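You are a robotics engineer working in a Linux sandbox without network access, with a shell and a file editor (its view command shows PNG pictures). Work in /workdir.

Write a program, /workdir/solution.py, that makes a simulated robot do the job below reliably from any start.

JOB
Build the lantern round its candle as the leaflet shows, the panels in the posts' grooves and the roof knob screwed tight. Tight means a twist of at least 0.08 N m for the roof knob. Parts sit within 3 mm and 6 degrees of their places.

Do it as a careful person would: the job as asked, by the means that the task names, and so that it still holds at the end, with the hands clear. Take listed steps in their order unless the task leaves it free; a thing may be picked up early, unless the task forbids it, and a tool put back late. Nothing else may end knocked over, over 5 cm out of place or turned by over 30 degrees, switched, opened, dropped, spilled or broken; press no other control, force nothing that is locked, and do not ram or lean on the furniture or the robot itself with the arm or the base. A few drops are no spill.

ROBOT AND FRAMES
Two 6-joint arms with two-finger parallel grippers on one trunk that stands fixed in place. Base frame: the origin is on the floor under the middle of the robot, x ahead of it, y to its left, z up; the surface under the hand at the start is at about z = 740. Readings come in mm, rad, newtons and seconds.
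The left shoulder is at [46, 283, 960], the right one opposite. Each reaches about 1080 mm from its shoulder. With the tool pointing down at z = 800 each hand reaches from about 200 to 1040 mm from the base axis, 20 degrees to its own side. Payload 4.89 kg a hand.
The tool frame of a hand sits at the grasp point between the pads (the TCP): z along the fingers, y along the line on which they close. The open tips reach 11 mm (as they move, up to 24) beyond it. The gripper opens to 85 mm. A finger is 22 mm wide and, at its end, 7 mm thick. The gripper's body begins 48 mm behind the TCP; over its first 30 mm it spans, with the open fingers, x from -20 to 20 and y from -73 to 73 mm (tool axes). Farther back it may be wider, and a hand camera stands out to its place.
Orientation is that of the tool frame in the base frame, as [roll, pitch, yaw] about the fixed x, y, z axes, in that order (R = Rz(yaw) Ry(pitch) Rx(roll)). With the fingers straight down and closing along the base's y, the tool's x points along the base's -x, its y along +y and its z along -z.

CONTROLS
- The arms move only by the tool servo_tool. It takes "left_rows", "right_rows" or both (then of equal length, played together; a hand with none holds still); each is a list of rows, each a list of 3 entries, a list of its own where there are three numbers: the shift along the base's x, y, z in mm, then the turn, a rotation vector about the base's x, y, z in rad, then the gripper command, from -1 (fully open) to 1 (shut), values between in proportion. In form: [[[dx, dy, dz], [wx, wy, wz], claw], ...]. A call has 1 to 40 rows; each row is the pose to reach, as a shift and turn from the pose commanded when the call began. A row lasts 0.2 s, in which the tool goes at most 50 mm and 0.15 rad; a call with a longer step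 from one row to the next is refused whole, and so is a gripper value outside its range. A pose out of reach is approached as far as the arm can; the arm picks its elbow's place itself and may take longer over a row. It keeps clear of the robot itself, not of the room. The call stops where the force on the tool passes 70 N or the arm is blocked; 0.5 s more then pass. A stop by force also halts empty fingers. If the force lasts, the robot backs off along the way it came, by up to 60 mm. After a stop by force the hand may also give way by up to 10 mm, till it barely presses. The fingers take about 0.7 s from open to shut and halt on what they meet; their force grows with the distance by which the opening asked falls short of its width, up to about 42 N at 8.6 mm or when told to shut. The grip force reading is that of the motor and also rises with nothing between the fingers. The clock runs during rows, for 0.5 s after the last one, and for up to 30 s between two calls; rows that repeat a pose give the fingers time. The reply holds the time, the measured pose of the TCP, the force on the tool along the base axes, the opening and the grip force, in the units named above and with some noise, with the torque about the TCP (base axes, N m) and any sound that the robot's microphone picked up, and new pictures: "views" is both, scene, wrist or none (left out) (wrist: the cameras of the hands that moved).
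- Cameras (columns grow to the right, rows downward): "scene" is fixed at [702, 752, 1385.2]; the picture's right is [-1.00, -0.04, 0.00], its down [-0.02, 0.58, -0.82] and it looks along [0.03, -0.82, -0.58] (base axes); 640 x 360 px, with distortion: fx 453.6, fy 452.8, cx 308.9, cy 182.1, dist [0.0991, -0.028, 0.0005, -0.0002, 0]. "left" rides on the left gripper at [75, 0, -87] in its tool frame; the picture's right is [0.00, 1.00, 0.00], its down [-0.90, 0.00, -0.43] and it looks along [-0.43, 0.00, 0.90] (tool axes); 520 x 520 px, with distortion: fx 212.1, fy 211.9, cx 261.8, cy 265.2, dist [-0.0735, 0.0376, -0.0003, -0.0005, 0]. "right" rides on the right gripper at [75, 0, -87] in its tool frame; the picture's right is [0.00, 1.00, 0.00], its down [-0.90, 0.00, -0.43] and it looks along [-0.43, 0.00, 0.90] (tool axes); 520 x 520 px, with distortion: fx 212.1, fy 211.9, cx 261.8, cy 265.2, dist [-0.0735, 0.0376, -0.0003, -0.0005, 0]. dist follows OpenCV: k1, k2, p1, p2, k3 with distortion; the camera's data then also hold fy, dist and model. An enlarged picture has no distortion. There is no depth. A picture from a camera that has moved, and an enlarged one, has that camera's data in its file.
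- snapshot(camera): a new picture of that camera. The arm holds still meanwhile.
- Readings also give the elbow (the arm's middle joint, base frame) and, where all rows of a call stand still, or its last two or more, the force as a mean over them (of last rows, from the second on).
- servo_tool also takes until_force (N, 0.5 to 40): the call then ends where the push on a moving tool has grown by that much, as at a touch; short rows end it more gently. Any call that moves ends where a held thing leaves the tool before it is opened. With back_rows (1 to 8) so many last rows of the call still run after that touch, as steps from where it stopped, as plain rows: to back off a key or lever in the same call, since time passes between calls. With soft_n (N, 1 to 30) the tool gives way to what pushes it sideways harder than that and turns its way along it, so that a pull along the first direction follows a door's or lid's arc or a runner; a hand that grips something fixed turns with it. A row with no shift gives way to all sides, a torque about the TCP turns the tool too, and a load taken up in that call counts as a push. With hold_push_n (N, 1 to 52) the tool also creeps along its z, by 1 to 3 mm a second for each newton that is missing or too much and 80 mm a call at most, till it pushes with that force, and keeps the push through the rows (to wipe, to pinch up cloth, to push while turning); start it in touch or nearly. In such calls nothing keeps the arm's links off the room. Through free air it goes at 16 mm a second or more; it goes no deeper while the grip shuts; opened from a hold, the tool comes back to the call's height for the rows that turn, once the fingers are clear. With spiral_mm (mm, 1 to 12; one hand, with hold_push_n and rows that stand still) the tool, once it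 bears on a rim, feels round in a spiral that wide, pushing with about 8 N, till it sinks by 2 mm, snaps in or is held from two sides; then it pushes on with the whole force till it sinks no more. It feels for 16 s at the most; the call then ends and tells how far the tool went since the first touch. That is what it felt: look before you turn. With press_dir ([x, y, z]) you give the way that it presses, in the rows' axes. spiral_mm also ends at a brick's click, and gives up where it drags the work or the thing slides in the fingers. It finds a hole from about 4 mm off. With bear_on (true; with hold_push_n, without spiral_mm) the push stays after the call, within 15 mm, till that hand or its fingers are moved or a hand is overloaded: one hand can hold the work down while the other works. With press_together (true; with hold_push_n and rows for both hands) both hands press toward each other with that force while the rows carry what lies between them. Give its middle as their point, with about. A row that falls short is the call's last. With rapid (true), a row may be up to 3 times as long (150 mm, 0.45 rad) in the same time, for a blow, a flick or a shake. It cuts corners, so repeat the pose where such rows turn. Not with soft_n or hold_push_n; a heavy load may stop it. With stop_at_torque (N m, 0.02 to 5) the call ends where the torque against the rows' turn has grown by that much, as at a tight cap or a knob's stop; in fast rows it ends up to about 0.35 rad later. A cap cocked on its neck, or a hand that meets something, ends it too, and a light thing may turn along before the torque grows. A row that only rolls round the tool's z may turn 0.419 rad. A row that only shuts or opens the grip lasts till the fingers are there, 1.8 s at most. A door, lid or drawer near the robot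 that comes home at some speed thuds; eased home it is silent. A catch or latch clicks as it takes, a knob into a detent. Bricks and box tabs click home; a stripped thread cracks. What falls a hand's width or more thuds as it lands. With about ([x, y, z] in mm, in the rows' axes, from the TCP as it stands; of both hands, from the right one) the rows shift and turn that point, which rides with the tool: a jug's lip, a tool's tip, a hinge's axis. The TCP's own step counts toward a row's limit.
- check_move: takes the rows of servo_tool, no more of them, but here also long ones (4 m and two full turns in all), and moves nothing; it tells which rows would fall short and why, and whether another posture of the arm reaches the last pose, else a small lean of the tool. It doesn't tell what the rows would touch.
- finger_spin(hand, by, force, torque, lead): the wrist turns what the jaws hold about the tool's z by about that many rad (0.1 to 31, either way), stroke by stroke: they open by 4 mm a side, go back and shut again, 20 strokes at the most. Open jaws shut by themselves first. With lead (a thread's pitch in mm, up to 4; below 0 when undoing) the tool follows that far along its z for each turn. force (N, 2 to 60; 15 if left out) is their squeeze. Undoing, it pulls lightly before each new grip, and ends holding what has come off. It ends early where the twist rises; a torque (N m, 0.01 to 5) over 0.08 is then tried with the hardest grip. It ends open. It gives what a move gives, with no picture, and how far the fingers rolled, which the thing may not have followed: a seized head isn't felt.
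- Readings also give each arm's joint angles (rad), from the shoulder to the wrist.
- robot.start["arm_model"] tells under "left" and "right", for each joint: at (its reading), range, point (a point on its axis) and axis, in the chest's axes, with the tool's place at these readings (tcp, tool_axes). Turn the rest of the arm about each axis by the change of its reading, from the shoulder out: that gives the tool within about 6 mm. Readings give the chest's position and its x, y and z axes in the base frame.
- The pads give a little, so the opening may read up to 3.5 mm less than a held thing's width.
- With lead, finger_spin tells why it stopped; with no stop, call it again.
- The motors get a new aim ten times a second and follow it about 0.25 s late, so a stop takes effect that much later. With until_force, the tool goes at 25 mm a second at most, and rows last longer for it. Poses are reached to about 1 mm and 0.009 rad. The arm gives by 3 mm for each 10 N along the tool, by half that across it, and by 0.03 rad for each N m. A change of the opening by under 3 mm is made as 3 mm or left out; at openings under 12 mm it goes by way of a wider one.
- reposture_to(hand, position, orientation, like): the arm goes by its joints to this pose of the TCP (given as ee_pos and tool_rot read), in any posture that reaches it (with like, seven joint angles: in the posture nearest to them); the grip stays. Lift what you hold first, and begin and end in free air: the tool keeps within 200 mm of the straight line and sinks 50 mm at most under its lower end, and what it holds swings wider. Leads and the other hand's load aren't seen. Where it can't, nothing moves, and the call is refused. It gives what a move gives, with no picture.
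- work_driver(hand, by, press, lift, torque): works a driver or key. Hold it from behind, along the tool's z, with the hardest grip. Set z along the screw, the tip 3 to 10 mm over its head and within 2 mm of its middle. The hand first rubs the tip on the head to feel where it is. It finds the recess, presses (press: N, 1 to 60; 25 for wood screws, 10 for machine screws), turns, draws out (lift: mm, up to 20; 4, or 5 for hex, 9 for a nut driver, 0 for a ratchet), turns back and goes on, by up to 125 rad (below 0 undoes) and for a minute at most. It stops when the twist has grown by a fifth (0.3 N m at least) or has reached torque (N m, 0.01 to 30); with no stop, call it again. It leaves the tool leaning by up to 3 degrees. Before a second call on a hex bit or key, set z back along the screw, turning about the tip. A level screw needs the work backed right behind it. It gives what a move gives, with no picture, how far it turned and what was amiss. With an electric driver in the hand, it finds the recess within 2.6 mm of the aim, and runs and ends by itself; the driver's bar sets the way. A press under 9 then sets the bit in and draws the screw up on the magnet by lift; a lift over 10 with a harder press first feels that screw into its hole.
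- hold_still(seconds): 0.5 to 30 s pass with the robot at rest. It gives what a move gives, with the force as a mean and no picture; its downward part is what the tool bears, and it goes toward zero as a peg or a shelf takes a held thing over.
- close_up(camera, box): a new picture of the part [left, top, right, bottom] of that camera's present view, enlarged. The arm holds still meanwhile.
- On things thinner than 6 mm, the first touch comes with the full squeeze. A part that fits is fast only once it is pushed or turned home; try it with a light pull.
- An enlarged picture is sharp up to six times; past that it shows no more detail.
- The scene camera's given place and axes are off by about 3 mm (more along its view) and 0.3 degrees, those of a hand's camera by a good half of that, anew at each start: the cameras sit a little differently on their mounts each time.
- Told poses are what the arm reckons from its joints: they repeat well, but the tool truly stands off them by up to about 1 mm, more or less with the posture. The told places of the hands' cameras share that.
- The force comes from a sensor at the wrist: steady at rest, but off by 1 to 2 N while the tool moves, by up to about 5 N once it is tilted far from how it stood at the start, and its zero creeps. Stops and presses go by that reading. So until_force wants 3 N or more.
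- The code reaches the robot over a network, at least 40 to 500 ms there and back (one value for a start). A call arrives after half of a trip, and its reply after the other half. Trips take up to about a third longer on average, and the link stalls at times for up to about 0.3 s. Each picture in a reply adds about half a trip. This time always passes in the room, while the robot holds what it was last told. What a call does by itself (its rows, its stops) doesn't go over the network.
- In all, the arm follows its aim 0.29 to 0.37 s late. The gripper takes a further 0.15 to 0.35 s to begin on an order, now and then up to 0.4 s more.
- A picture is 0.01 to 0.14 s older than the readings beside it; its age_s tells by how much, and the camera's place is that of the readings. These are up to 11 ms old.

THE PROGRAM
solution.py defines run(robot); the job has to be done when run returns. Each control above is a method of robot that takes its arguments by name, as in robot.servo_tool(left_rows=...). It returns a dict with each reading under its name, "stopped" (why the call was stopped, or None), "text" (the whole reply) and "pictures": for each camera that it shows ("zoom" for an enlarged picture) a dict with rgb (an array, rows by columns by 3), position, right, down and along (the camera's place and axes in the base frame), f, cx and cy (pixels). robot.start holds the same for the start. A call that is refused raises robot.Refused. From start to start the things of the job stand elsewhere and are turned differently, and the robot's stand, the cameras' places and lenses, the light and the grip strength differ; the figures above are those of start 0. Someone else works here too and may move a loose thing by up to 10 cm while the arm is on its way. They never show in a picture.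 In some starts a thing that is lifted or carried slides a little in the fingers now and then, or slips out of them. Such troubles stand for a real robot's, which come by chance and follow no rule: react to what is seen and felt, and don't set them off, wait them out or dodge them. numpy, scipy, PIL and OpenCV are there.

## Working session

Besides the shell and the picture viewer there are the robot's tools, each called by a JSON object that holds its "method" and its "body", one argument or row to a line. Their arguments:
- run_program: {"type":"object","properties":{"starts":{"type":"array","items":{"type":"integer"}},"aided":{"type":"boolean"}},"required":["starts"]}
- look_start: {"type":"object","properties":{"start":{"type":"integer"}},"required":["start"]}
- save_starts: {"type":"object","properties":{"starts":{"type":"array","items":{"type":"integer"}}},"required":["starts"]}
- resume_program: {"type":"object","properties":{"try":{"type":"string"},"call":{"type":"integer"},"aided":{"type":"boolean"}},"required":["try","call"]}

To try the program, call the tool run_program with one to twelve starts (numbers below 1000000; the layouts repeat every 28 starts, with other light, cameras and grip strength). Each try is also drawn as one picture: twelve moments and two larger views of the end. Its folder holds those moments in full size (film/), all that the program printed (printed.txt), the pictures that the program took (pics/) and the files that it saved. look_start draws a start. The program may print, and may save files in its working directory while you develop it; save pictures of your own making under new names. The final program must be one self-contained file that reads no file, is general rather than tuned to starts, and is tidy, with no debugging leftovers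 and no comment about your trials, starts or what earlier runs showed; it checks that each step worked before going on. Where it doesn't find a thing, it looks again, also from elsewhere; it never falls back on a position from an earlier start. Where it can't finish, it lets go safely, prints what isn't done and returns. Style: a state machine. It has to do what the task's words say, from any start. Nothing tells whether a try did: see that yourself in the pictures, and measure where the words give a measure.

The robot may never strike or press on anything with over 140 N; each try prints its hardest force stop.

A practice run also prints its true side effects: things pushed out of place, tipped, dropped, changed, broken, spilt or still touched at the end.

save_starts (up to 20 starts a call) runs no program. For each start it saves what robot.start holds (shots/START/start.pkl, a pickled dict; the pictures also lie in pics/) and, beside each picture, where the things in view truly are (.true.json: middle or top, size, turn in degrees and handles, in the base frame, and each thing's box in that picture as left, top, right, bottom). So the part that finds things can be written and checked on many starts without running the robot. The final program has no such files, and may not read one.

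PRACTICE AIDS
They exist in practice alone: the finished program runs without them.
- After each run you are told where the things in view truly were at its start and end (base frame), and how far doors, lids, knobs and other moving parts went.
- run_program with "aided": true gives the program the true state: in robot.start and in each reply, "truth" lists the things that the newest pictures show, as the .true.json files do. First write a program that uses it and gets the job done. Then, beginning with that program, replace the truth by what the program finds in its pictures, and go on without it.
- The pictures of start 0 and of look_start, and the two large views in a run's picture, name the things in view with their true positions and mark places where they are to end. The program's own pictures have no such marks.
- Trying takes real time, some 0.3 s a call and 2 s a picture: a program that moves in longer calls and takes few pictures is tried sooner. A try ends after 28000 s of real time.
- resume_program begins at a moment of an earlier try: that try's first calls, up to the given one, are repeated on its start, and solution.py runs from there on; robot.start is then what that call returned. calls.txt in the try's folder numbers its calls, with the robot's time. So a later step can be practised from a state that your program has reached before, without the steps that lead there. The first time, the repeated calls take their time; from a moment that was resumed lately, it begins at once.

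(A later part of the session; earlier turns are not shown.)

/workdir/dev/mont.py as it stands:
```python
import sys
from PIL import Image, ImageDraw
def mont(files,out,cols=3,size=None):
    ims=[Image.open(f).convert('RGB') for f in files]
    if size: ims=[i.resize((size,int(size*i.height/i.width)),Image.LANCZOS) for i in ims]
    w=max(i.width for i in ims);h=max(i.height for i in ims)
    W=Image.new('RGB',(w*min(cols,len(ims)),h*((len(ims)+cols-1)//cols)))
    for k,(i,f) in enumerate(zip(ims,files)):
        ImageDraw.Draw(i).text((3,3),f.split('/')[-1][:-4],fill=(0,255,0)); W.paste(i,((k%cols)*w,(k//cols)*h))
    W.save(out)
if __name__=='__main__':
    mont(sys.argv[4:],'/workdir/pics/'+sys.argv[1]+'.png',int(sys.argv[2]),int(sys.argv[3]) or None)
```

```bash
cd /workdir; sed -n 302,352p runs/023_start86/log.txt | cut -c1-190; echo ...; grep -n "Trouble" runs/023_start86/log.txt; awk 'NR>=470 && NR<=540' runs/023_start86/log.txt | cut -c1-190
```

```text
==================== post left [851.5  99.8 886.6] yaw -90 lean 10 -> [715.4  -5.9 894.6] yaw -0 lean 10
[157 t290 r560] view_seat
    v063 lantern 0.84 n3 d[-0.49 -0.19  0.  ] r[0.  0.  0.1] at [774.91 -64.15 749.  ] y-0.1 t[0. 0.]
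[160 t295 r566] sight
    v064 post 0.88 n3 d[0.89 0.43 0.  ] r[-0. -0. -0.] at [852.33  98.19 753.  ] y179.7 t[0. 0.]
    v064 top 0.97 n3 d[0.   0.03 0.  ] r[0. 0. 0.] at [852.33  98.22 753.  ] y179.8 t[0. 0.]
    v064 top 0.83 n3 d[0.07 0.03 0.  ] r[0.  0.  0.1] at [852.4   98.22 753.  ] y-90.2 t[0. 0.]
    v064 top 0.65 n3 d[0.07 0.05 0.  ] r[0.  0.  0.1] at [852.4   98.24 753.  ] y-0.2 t[0. 0.]
    v064 top 0.80 n3 d[0.   0.05 0.  ] r[0. 0. 0.] at [852.33  98.24 753.  ] y89.8 t[0. 0.]
[163 t299 r571] pick
    v066 post 0.88 n3 d[ 0.03 -0.4   0.  ] r[0.  0.  0.2] at [852.36  97.79 753.  ] y179.9 t[0. 0.]
    v066 top 0.95 n3 d[0.05 0.09 0.  ] r[ 0. -0. -0.] at [852.41  97.88 753.  ] y179.9 t[0. 0.]
    v066 top 0.88 n3 d[0.08 0.11 0.  ] r[-0.  0.  0.] at [852.44  97.9  753.  ] y-90.0 t[0. 0.]
    v066 top 0.81 n3 d[0.08 0.1  0.  ] r[-0.   0.   0.1] at [852.44  97.89 753.  ] y0.0 t[0. 0.]
    v066 top 0.85 n3 d[0.05 0.08 0.  ] r[-0.  0.  0.] at [852.41  97.87 753.  ] y90.0 t[0. 0.]
    v067 post 0.83 n3 d[ 0.03 -0.41  0.  ] r[-0.1  0.   0. ] at [852.37  97.46 781.27] y179.9 t[0.  0.1]
    v067 post 0.85 n3 d[ 0.13 -0.69  0.  ] r[-1.4  0.   0. ] at [852.47  94.53 781.3 ] y179.9 t[0.  1.3]
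    v067 post 0.92 n4 d[ 0.15 -2.37 11.36] r[ 0.6 -0.  -0. ] at [852.5   96.98 779.84] y179.9 t[ 0.  -0.6]
    v067 post 0.86 n4 d[ 0.21 -3.43 10.58] r[ 1. -0.  0.] at [852.56  96.74 779.07] y179.9 t[ 0. -1.]
        TRUE post [852.0, 97.0, 851.0] yaw -180.0 tilt 0 | off [-0.7  0.9  1.2] -0.0 mine tilt 0.7
[171 t313 r583] bring
    v068 post 0.97 n3 d[-0.03 -0.08  0.  ] r[0.  0.2 0. ] at [716.18  -6.39 819.24] y-90.3 t[0.2 0. ]
    v068 lantern 0.88 n3 d[ 0.2   0.57 -0.  ] r[ 0.   0.  -0.3] at [774.76 -63.92 749.  ] y-0.4 t[0. 0.]
        TRUE post [715.0, -7.0, 891.0] yaw -90.0 tilt 1 | off [-1.7 -0.6  1.9] 0.2 mine tilt 0.3
[174 t319 r594] sound
      feel 35.1 free rel [ 6.59  0.28 22.94] y0.2 t[-0.2 -0.1] F[-0.7  0.6 -0.9] T[-0.09 -0.11 -0.01]
      feel 22.0 STOP rel [ 6.29  0.85 16.55] y0.2 t[-0.2 -0.3] F[-0.8  0.1  0.4] T[-0.01 -0.13  0.01]
    v069 post 0.90 n3 d[-0.98  0.07  0.  ] r[-0.  -0.2  0. ] at [717.2  -11.84 788.38] y-90.3 t[-0.4  0.2]
    v069 post 0.89 n3 d[-0.9   0.07  0.  ] r[-0.  -0.2 -0. ] at [717.23 -11.84 788.38] y-90.3 t[-0.4  0.2]
    v069 post 0.89 n3 d[-1.53  0.07  0.  ] r[-0.  -0.5 -0. ] at [717.26 -11.84 788.4 ] y-90.3 t[-0.7  0.2]
        TRUE post [716.0, -13.0, 858.0] yaw -90.0 tilt 1 | off [-0.5 -1.4 -0.4] 0.2 mine tilt 0.4
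[179 t328 r612] enter
      feel 6.1 free rel [-0.21  0.32 20.96] y0.1 t[0. 0.] F[-1.1 -0.1 -1.1] T[ 0.02 -0.18  0.01]
    v070 post 0.93 n3 d[-0.91 -0.03 -0.  ] r[-0.  -0.5  0. ] at [717.61  -5.65 781.83] y-90.3 t[-0.4  0. ]
    v070 post 0.93 n3 d[-0.9  -0.02  0.  ] r[-0.  -0.5 -0. ] at [717.66  -5.65 781.83] y-90.3 t[-0.5  0. ]
    v070 post 0.93 n3 d[-0.97 -0.02  0.  ] r[-0.  -0.5 -0. ] at [717.66  -5.65 781.83] y-90.3 t[-0.5  0. ]
    v070 lantern 0.70 n3 d[0.98 0.87 0.  ] r[ 0.   0.  -0.8] at [774.95 -63.83 749.  ] y-1.2 t[0. 0.]
    v070 lantern 0.70 n3 d[1.03 0.93 0.  ] r[ 0.   0.  -0.8] at [774.94 -63.81 749.  ] y-1.2 t[0. 0.]
        TRUE post [716.0, -6.0, 852.0] yaw -90.0 tilt 1 | off [-1.1 -0.5  0.1] 0.3 mine tilt 0.5
      feel 9.5 STOP rel [ 1.34 -0.39 16.78] y-0.2 t[-0.1  0. ] F[-1.2 -0.3 -0.3] T[-0.08 -0.21 -0.01]
    v071 post 0.94 n3 d[-0.08  0.    0.  ] r[-0. -0. -0.] at [718.32  -3.73 781.88] y-91.4 t[-0.  0.]
    v071 post 0.94 n3 d[-0.08  0.    0.  ] r[-0. -0. -0.] at [718.32  -3.73 781.88] y-91.4 t[-0.  0.]
    v071 post 0.95 n3 d[-0.08  0.    0.  ] r[-0. -0.  0.] at [718.32  -3.73 781.88] y-91.4 t[-0.  0.]
    v071 lantern 0.70 n3 d[-0.3  -0.17  0.  ] r[0.  0.  0.2] at [774.81 -63.85 749.  ] y-1.0 t[0. 0.]
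    v071 lantern 0.71 n3 d[-0.89 -1.04  0.  ] r[0.  0.  0.8] at [774.91 -64.04 749.  ] y-0.3 t[0. 0.]
        TRUE post [718.0, -5.0, 852.0] yaw -91.0 tilt 0 | off [-0.5 -1.2  0.1] 0.4 mine tilt 0.1
      feel 9.5 STOP rel [ 1.03  0.04 16.88] y-0.4 t[-0.2 -0. ] F[-1.  -0.6 -0.6] T[-0.09 -0.18  0.01]
      feel 0.1 free rel [ 0.19  0.28 20.98] y0.1 t[0.3 0.1] F[-1.1  0.2 -1.1] T[-0.01 -0.16 -0.03]
    v072 post 0.95 n3 d[ 0.02 -0.01  0.  ] r[0. 0. 0.] at [717.99  -5.   781.84] y-90.9 t[ 0.2 -0.4]
    v072 post 0.95 n3 d[ 0.02 -0.01  0.  ] r[0. 0. 0.] at [717.99  -5.   781.84] y-90.9 t[ 0.2 -0.4]
    v072 post 0.95 n3 d[ 0.02 -0.01  0.  ] r[0. 0. 0.] at [717.99  -5.   781.84] y-90.9 t[ 0.2 -0.4]
...
487:Trouble: the post does not go in
    v089 lantern 0.71 n3 d[-0.42  0.28  0.  ] r[0.  0.  0.1] at [774.69 -63.62 749.  ] y-1.2 t[0. 0.]
        TRUE dish [775.0, -65.0, 781.0] yaw -83.0 tilt 0 | off [ 0.9 -1.5 -0.5] 0.0 mine tilt 0.0
        TRUE candle [775.0, -65.0, 816.0] yaw 175.0 tilt 0 | off [ 0.5 -1.1 -1. ] 0.0 mine tilt 0.0
      feel 9.5 STOP rel [ 1.28 -0.47 16.65] y-0.2 t[0.1 0.1] F[-0.2 -0.3  0. ] T[-0.04 -0.15  0.02]
    v090 post 0.90 n3 d[-0.02 -0.01 -0.  ] r[-0. -0. -0.] at [717.91  -3.69 781.64] y-91.4 t[ 0.2 -0.2]
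    v090 post 0.90 n3 d[-0.02 -0.01  0.  ] r[-0. -0. -0.] at [717.91  -3.69 781.64] y-91.4 t[ 0.2 -0.2]
    v090 post 0.90 n3 d[-0.02 -0.01  0.  ] r[-0. -0. -0.] at [717.91  -3.68 781.64] y-91.4 t[ 0.2 -0.2]
    v090 lantern 0.66 n3 d[ 0.24 -0.07  0.  ] r[ 0.  0. -0.] at [774.92 -63.69 749.  ] y-1.2 t[0. 0.]
    v090 lantern 0.66 n3 d[ 0.24 -0.06  0.  ] r[ 0.  0. -0.] at [774.92 -63.69 749.  ] y-1.2 t[0. 0.]
      feel 9.5 STOP rel [ 1.74 -0.71 16.04] y-0.2 t[0.1 0.3] F[-1.4  0.2 -0.6] T[-0.03 -0.09  0.  ]
    v091 post 0.93 n3 d[ 0.11  0.   -0.  ] r[ 0.   0.1 -0. ] at [718.61  -4.24 782.24] y-91.4 t[ 0.2 -0.2]
    v091 post 0.92 n3 d[0.11 0.   0.  ] r[ 0.   0.1 -0. ] at [718.61  -4.24 782.24] y-91.4 t[ 0.2 -0.2]
    v091 post 0.93 n3 d[0.12 0.   0.  ] r[ 0.   0.1 -0. ] at [718.61  -4.24 782.24] y-91.4 t[ 0.2 -0.2]
    v091 lantern 0.70 n3 d[-0.05 -0.02  0.  ] r[ 0.  0. -0.] at [774.83 -63.75 749.  ] y-1.3 t[0. 0.]
    v091 lantern 0.70 n3 d[-0.05 -0.01  0.  ] r[ 0.  0. -0.] at [774.83 -63.75 749.  ] y-1.3 t[0. 0.]
      feel 0.1 free rel [ 1.15  1.12 21.09] y-0.1 t[0.2 0.2] F[-0.7 -0.2 -0.8] T[ 0.03 -0.11 -0.02]
      feel 9.5 STOP rel [ 1.05  1.22 16.89] y-0.1 t[0.2 0.2] F[-0.7  0.1  0.2] T[-0.03 -0.13 -0.01]
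Trouble: the post does not go in
[275 t457 r848] recover
[276 t463 r856] survey
        TRUE post [732.0, -65.0, 1070.0] yaw -90.0 tilt 3 | off [-1.5 -1.3  0.4] 0.2 mine tilt 1.6
    v093 lantern 0.90 n3 d[0.08 0.05 0.  ] r[0.  0.  0.9] at [774.91 -63.71 749.  ] y-0.4 t[0. 0.]
[279 t464 r862] bring
    v094 post 0.94 n3 d[-1.16 -0.02  0.  ] r[-0.  -0.5 -0. ] at [717.23  -5.71 819.  ] y-90.2 t[-0.6  0.3]
    v094 post 0.94 n3 d[-1.14 -0.02  0.  ] r[-0.  -0.6 -0. ] at [717.29  -5.71 819.  ] y-90.2 t[-0.6  0.3]
    v094 post 0.94 n4 d[-0.52 -0.01 12.16] r[-0.  -0.4  0. ] at [717.47  -5.71 818.35] y-90.2 t[-0.4  0.3]
    v094 lantern 0.87 n3 d[ 0.01 -0.08  0.  ] r[0. 0. 0.] at [774.95 -63.76 749.  ] y-0.4 t[0. 0.]
        TRUE post [715.0, -6.0, 890.0] yaw -90.0 tilt 1 | off [-1.5 -0.4  1.2] 0.1 mine tilt 0.7
[281 t467 r867] sound
      feel 35.0 free rel [ 6.3   0.75 23.23] y0.1 t[-0.1 -0.1] F[-0.7  0.3 -0.9] T[-0.03 -0.1   0.  ]
      feel 22.0 STOP rel [ 6.3   0.95 17.33] y0.1 t[-0.1 -0.1] F[-0.6 -0.2  0.1] T[ 0.02 -0.11  0.  ]
    v095 post 0.94 n3 d[-1.02  0.01 -0.  ] r[-0.  -0.5  0. ] at [717.91 -11.5  788.09] y-90.2 t[-0.6  0.1]
    v095 post 0.94 n3 d[-1.01  0.01  0.  ] r[-0.  -0.5 -0. ] at [717.95 -11.5  788.09] y-90.2 t[-0.6  0.1]
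    v095 post 0.94 n3 d[-1.04  0.02  0.  ] r[-0.  -0.5 -0. ] at [717.94 -11.5  788.09] y-90.2 t[-0.6  0.1]
        TRUE post [717.0, -12.0, 858.0] yaw -90.0 tilt 1 | off [-0.3 -0.6 -0.1] 0.2 mine tilt 0.6
[286 t477 r883] enter
      feel 6.0 free rel [-0.37  0.34 20.94] y-0.3 t[ 0.1 -0.1] F[-1.1 -0.1 -0.3] T[ 0.02 -0.15 -0.01]
    v096 post 0.96 n3 d[-0.08 -0.02  0.  ] r[-0.  -0.1  0. ] at [717.62  -5.28 782.13] y-90.7 t[-0.1 -0.1]
    v096 lantern 0.72 n3 d[0.63 0.49 0.  ] r[ 0.   0.  -0.8] at [774.78 -64.06 749.  ] y-1.2 t[0. 0.]
    v096 lantern 0.73 n3 d[0.68 0.57 0.  ] r[ 0.   0.  -0.8] at [774.76 -64.03 749.  ] y-1.2 t[0. 0.]
      feel 0.1 free rel [ 0.15 -0.95 21.09] y-0.1 t[0.2 0.3] F[-0.7 -0.1 -0.6] T[ 0.   -0.11 -0.01]
      feel 0.0 free rel [ 0.07 -0.05 21.19] y-0.1 t[0.3 0.3] F[-1.   0.4 -0.5] T[-0.05 -0.13 -0.03]
      feel 9.5 STOP rel [ 1.32 -0.51 16.69] y-0.0 t[-0.1  0.4] F[-1.2 -0.6 -0.7] T[-0.09 -0.1  -0.01]
    v097 post 0.96 n3 d[0.03 0.   0.  ] r[ 0.  0. -0.] at [718.52  -3.9  781.66] y-91.2 t[ 0.3 -0.1]
    v097 lantern 0.69 n3 d[0.18 0.3  0.  ] r[ 0.  0. -0.] at [774.92 -63.8  749.  ] y-1.2 t[0. 0.]
    v097 lantern 0.69 n3 d[0.12 0.23 0.  ] r[0. 0. 0.] at [774.93 -63.8  749.  ] y-1.1 t[0. 0.]
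      feel 9.5 STOP rel [-0.28  0.07 17.97] y0.0 t[0.1 0.3] F[-0.9  0.3 -0.3] T[-0.03 -0.18  0.  ]
    v098 post 0.95 n3 d[0.02 0.01 0.  ] r[ 0.  0. -0.] at [717.94  -4.53 782.04] y-91.2 t[ 0.4 -0.1]
    v098 lantern 0.72 n3 d[-0.63 -0.74  0.  ] r[0.  0.  0.5] at [774.8  -64.03 749.  ] y-0.7 t[0. 0.]
    v098 lantern 0.77 n3 d[-0.71 -0.89  0.  ] r[0.  0.  0.6] at [774.84 -64.07 749.  ] y-0.6 t[0. 0.]
        TRUE post [718.0, -5.0, 852.0] yaw -91.0 tilt 0 | off [-0.5 -0.3 -0.1] 0.2 mine tilt 0.3
      feel 0.0 free rel [ 0.08  0.1  20.65] y-0.0 t[-0.1 -0.1] F[-0.9  0.1 -1.1] T[-0.01 -0.14 -0.02]
      feel 9.5 STOP rel [ 0.64  0.2  16.56] y-0.1 t[-0.2 -0.1] F[-1.4  0.  -0.9] T[-0.05 -0.15  0.  ]
    v099 post 0.94 n3 d[-0.01 -0.    0.  ] r[-0. -0. -0.] at [718.12  -4.94 782.16] y-90.7 t[-0.1  0.1]
    v099 post 0.94 n3 d[-0.01 -0.    0.  ] r[-0. -0.  0.] at [718.12  -4.94 782.16] y-90.7 t[-0.1  0.1]
    v099 post 0.94 n3 d[-0.01 -0.    0.  ] r[-0. -0. -0.] at [718.12  -4.94 782.16] y-90.7 t[-0.1  0.1]
    v099 lantern 0.71 n3 d[0.41 0.24 0.  ] r[ 0.   0.  -0.3] at [774.92 -64.08 749.  ] y-1.0 t[0. 0.]
    v099 lantern 0.70 n3 d[0.48 0.29 0.  ] r[ 0.   0.  -0.3] at [774.94 -64.07 749.  ] y-1.0 t[0. 0.]
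      feel 0.0 free rel [-0.31  0.18 21.31] y0.2 t[-0.1 -0.1] F[-1.2  0.3 -0.9] T[-0.05 -0.18 -0.03]
      feel 9.5 STOP rel [ 0.72  0.19 17.21] y0.2 t[-0.3 -0.1] F[-0.9 -0.4  0.2] T[-0.1  -0.04 -0.01]
    v100 post 0.97 n3 d[ 0.09 -0.01 -0.  ] r[ 0.   0.1 -0. ] at [717.69  -3.82 781.96] y-90.7 t[-0.1  0.1]
    v100 lantern 0.69 n3 d[0.34 0.4  0.  ] r[ 0.   0.  -0.2] at [775.07 -63.87 749.  ] y-1.2 t[0. 0.]
    v100 lantern 0.74 n3 d[-0.35 -0.51  0.  ] r[0.  0.  0.5] at [775.06 -64.12 749.  ] y-0.5 t[0. 0.]
        TRUE post [717.0, -5.0, 852.0] yaw -91.0 tilt 0 | off [-0.5 -1.1  0.1] -0.3 mine tilt 0.1
      feel 0.0 free rel [ 0.1  -0.74 20.68] y0.4 t[-0.1 -0.1] F[-0.5  0.1 -0.6] T[-0.03 -0.08 -0.03]
      feel 9.5 STOP rel [ 1.15 -0.52 16.19] y0.5 t[-0.4 -0.1] F[-0.6 -0.6 -1.2] T[-0.21 -0.08  0.  ]
      feel 0.1 free rel [-0.57  0.1  21.29] y0.0 t[0.3 0.2] F[-0.9  0.9 -1.4] T[-0.12 -0.14 -0.03]
    v101 post 0.95 n3 d[-0.07 -0.01  0.  ] r[-0. -0. -0.] at [718.34  -4.02 781.91] y-91.2 t[ 0.2 -0.3]
    v101 lantern 0.65 n3 d[-0.27  0.13  0.  ] r[ 0.   0.  -0.1] at [774.74 -63.8  749.  ] y-1.2 t[0. 0.]
    v101 lantern 0.67 n3 d[-0.35  0.03  0.  ] r[0. 0. 0.] at [774.73 -63.83 749.  ] y-1.2 t[0. 0.]
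      feel 9.5 STOP rel [ 0.9  -0.01 16.69] y0.1 t[0.2 0.2] F[-1.  -0.3  0. ] T[-0.08 -0.16  0.  ]
```

```bash
cd /workdir; python3 dev/mont.py m1 2 780 runs/023_start86/v068.jpg runs/023_start86/v070.jpg runs/023_start86/v076.jpg runs/023_start86/v063.jpg
```

```text
(no output)
```

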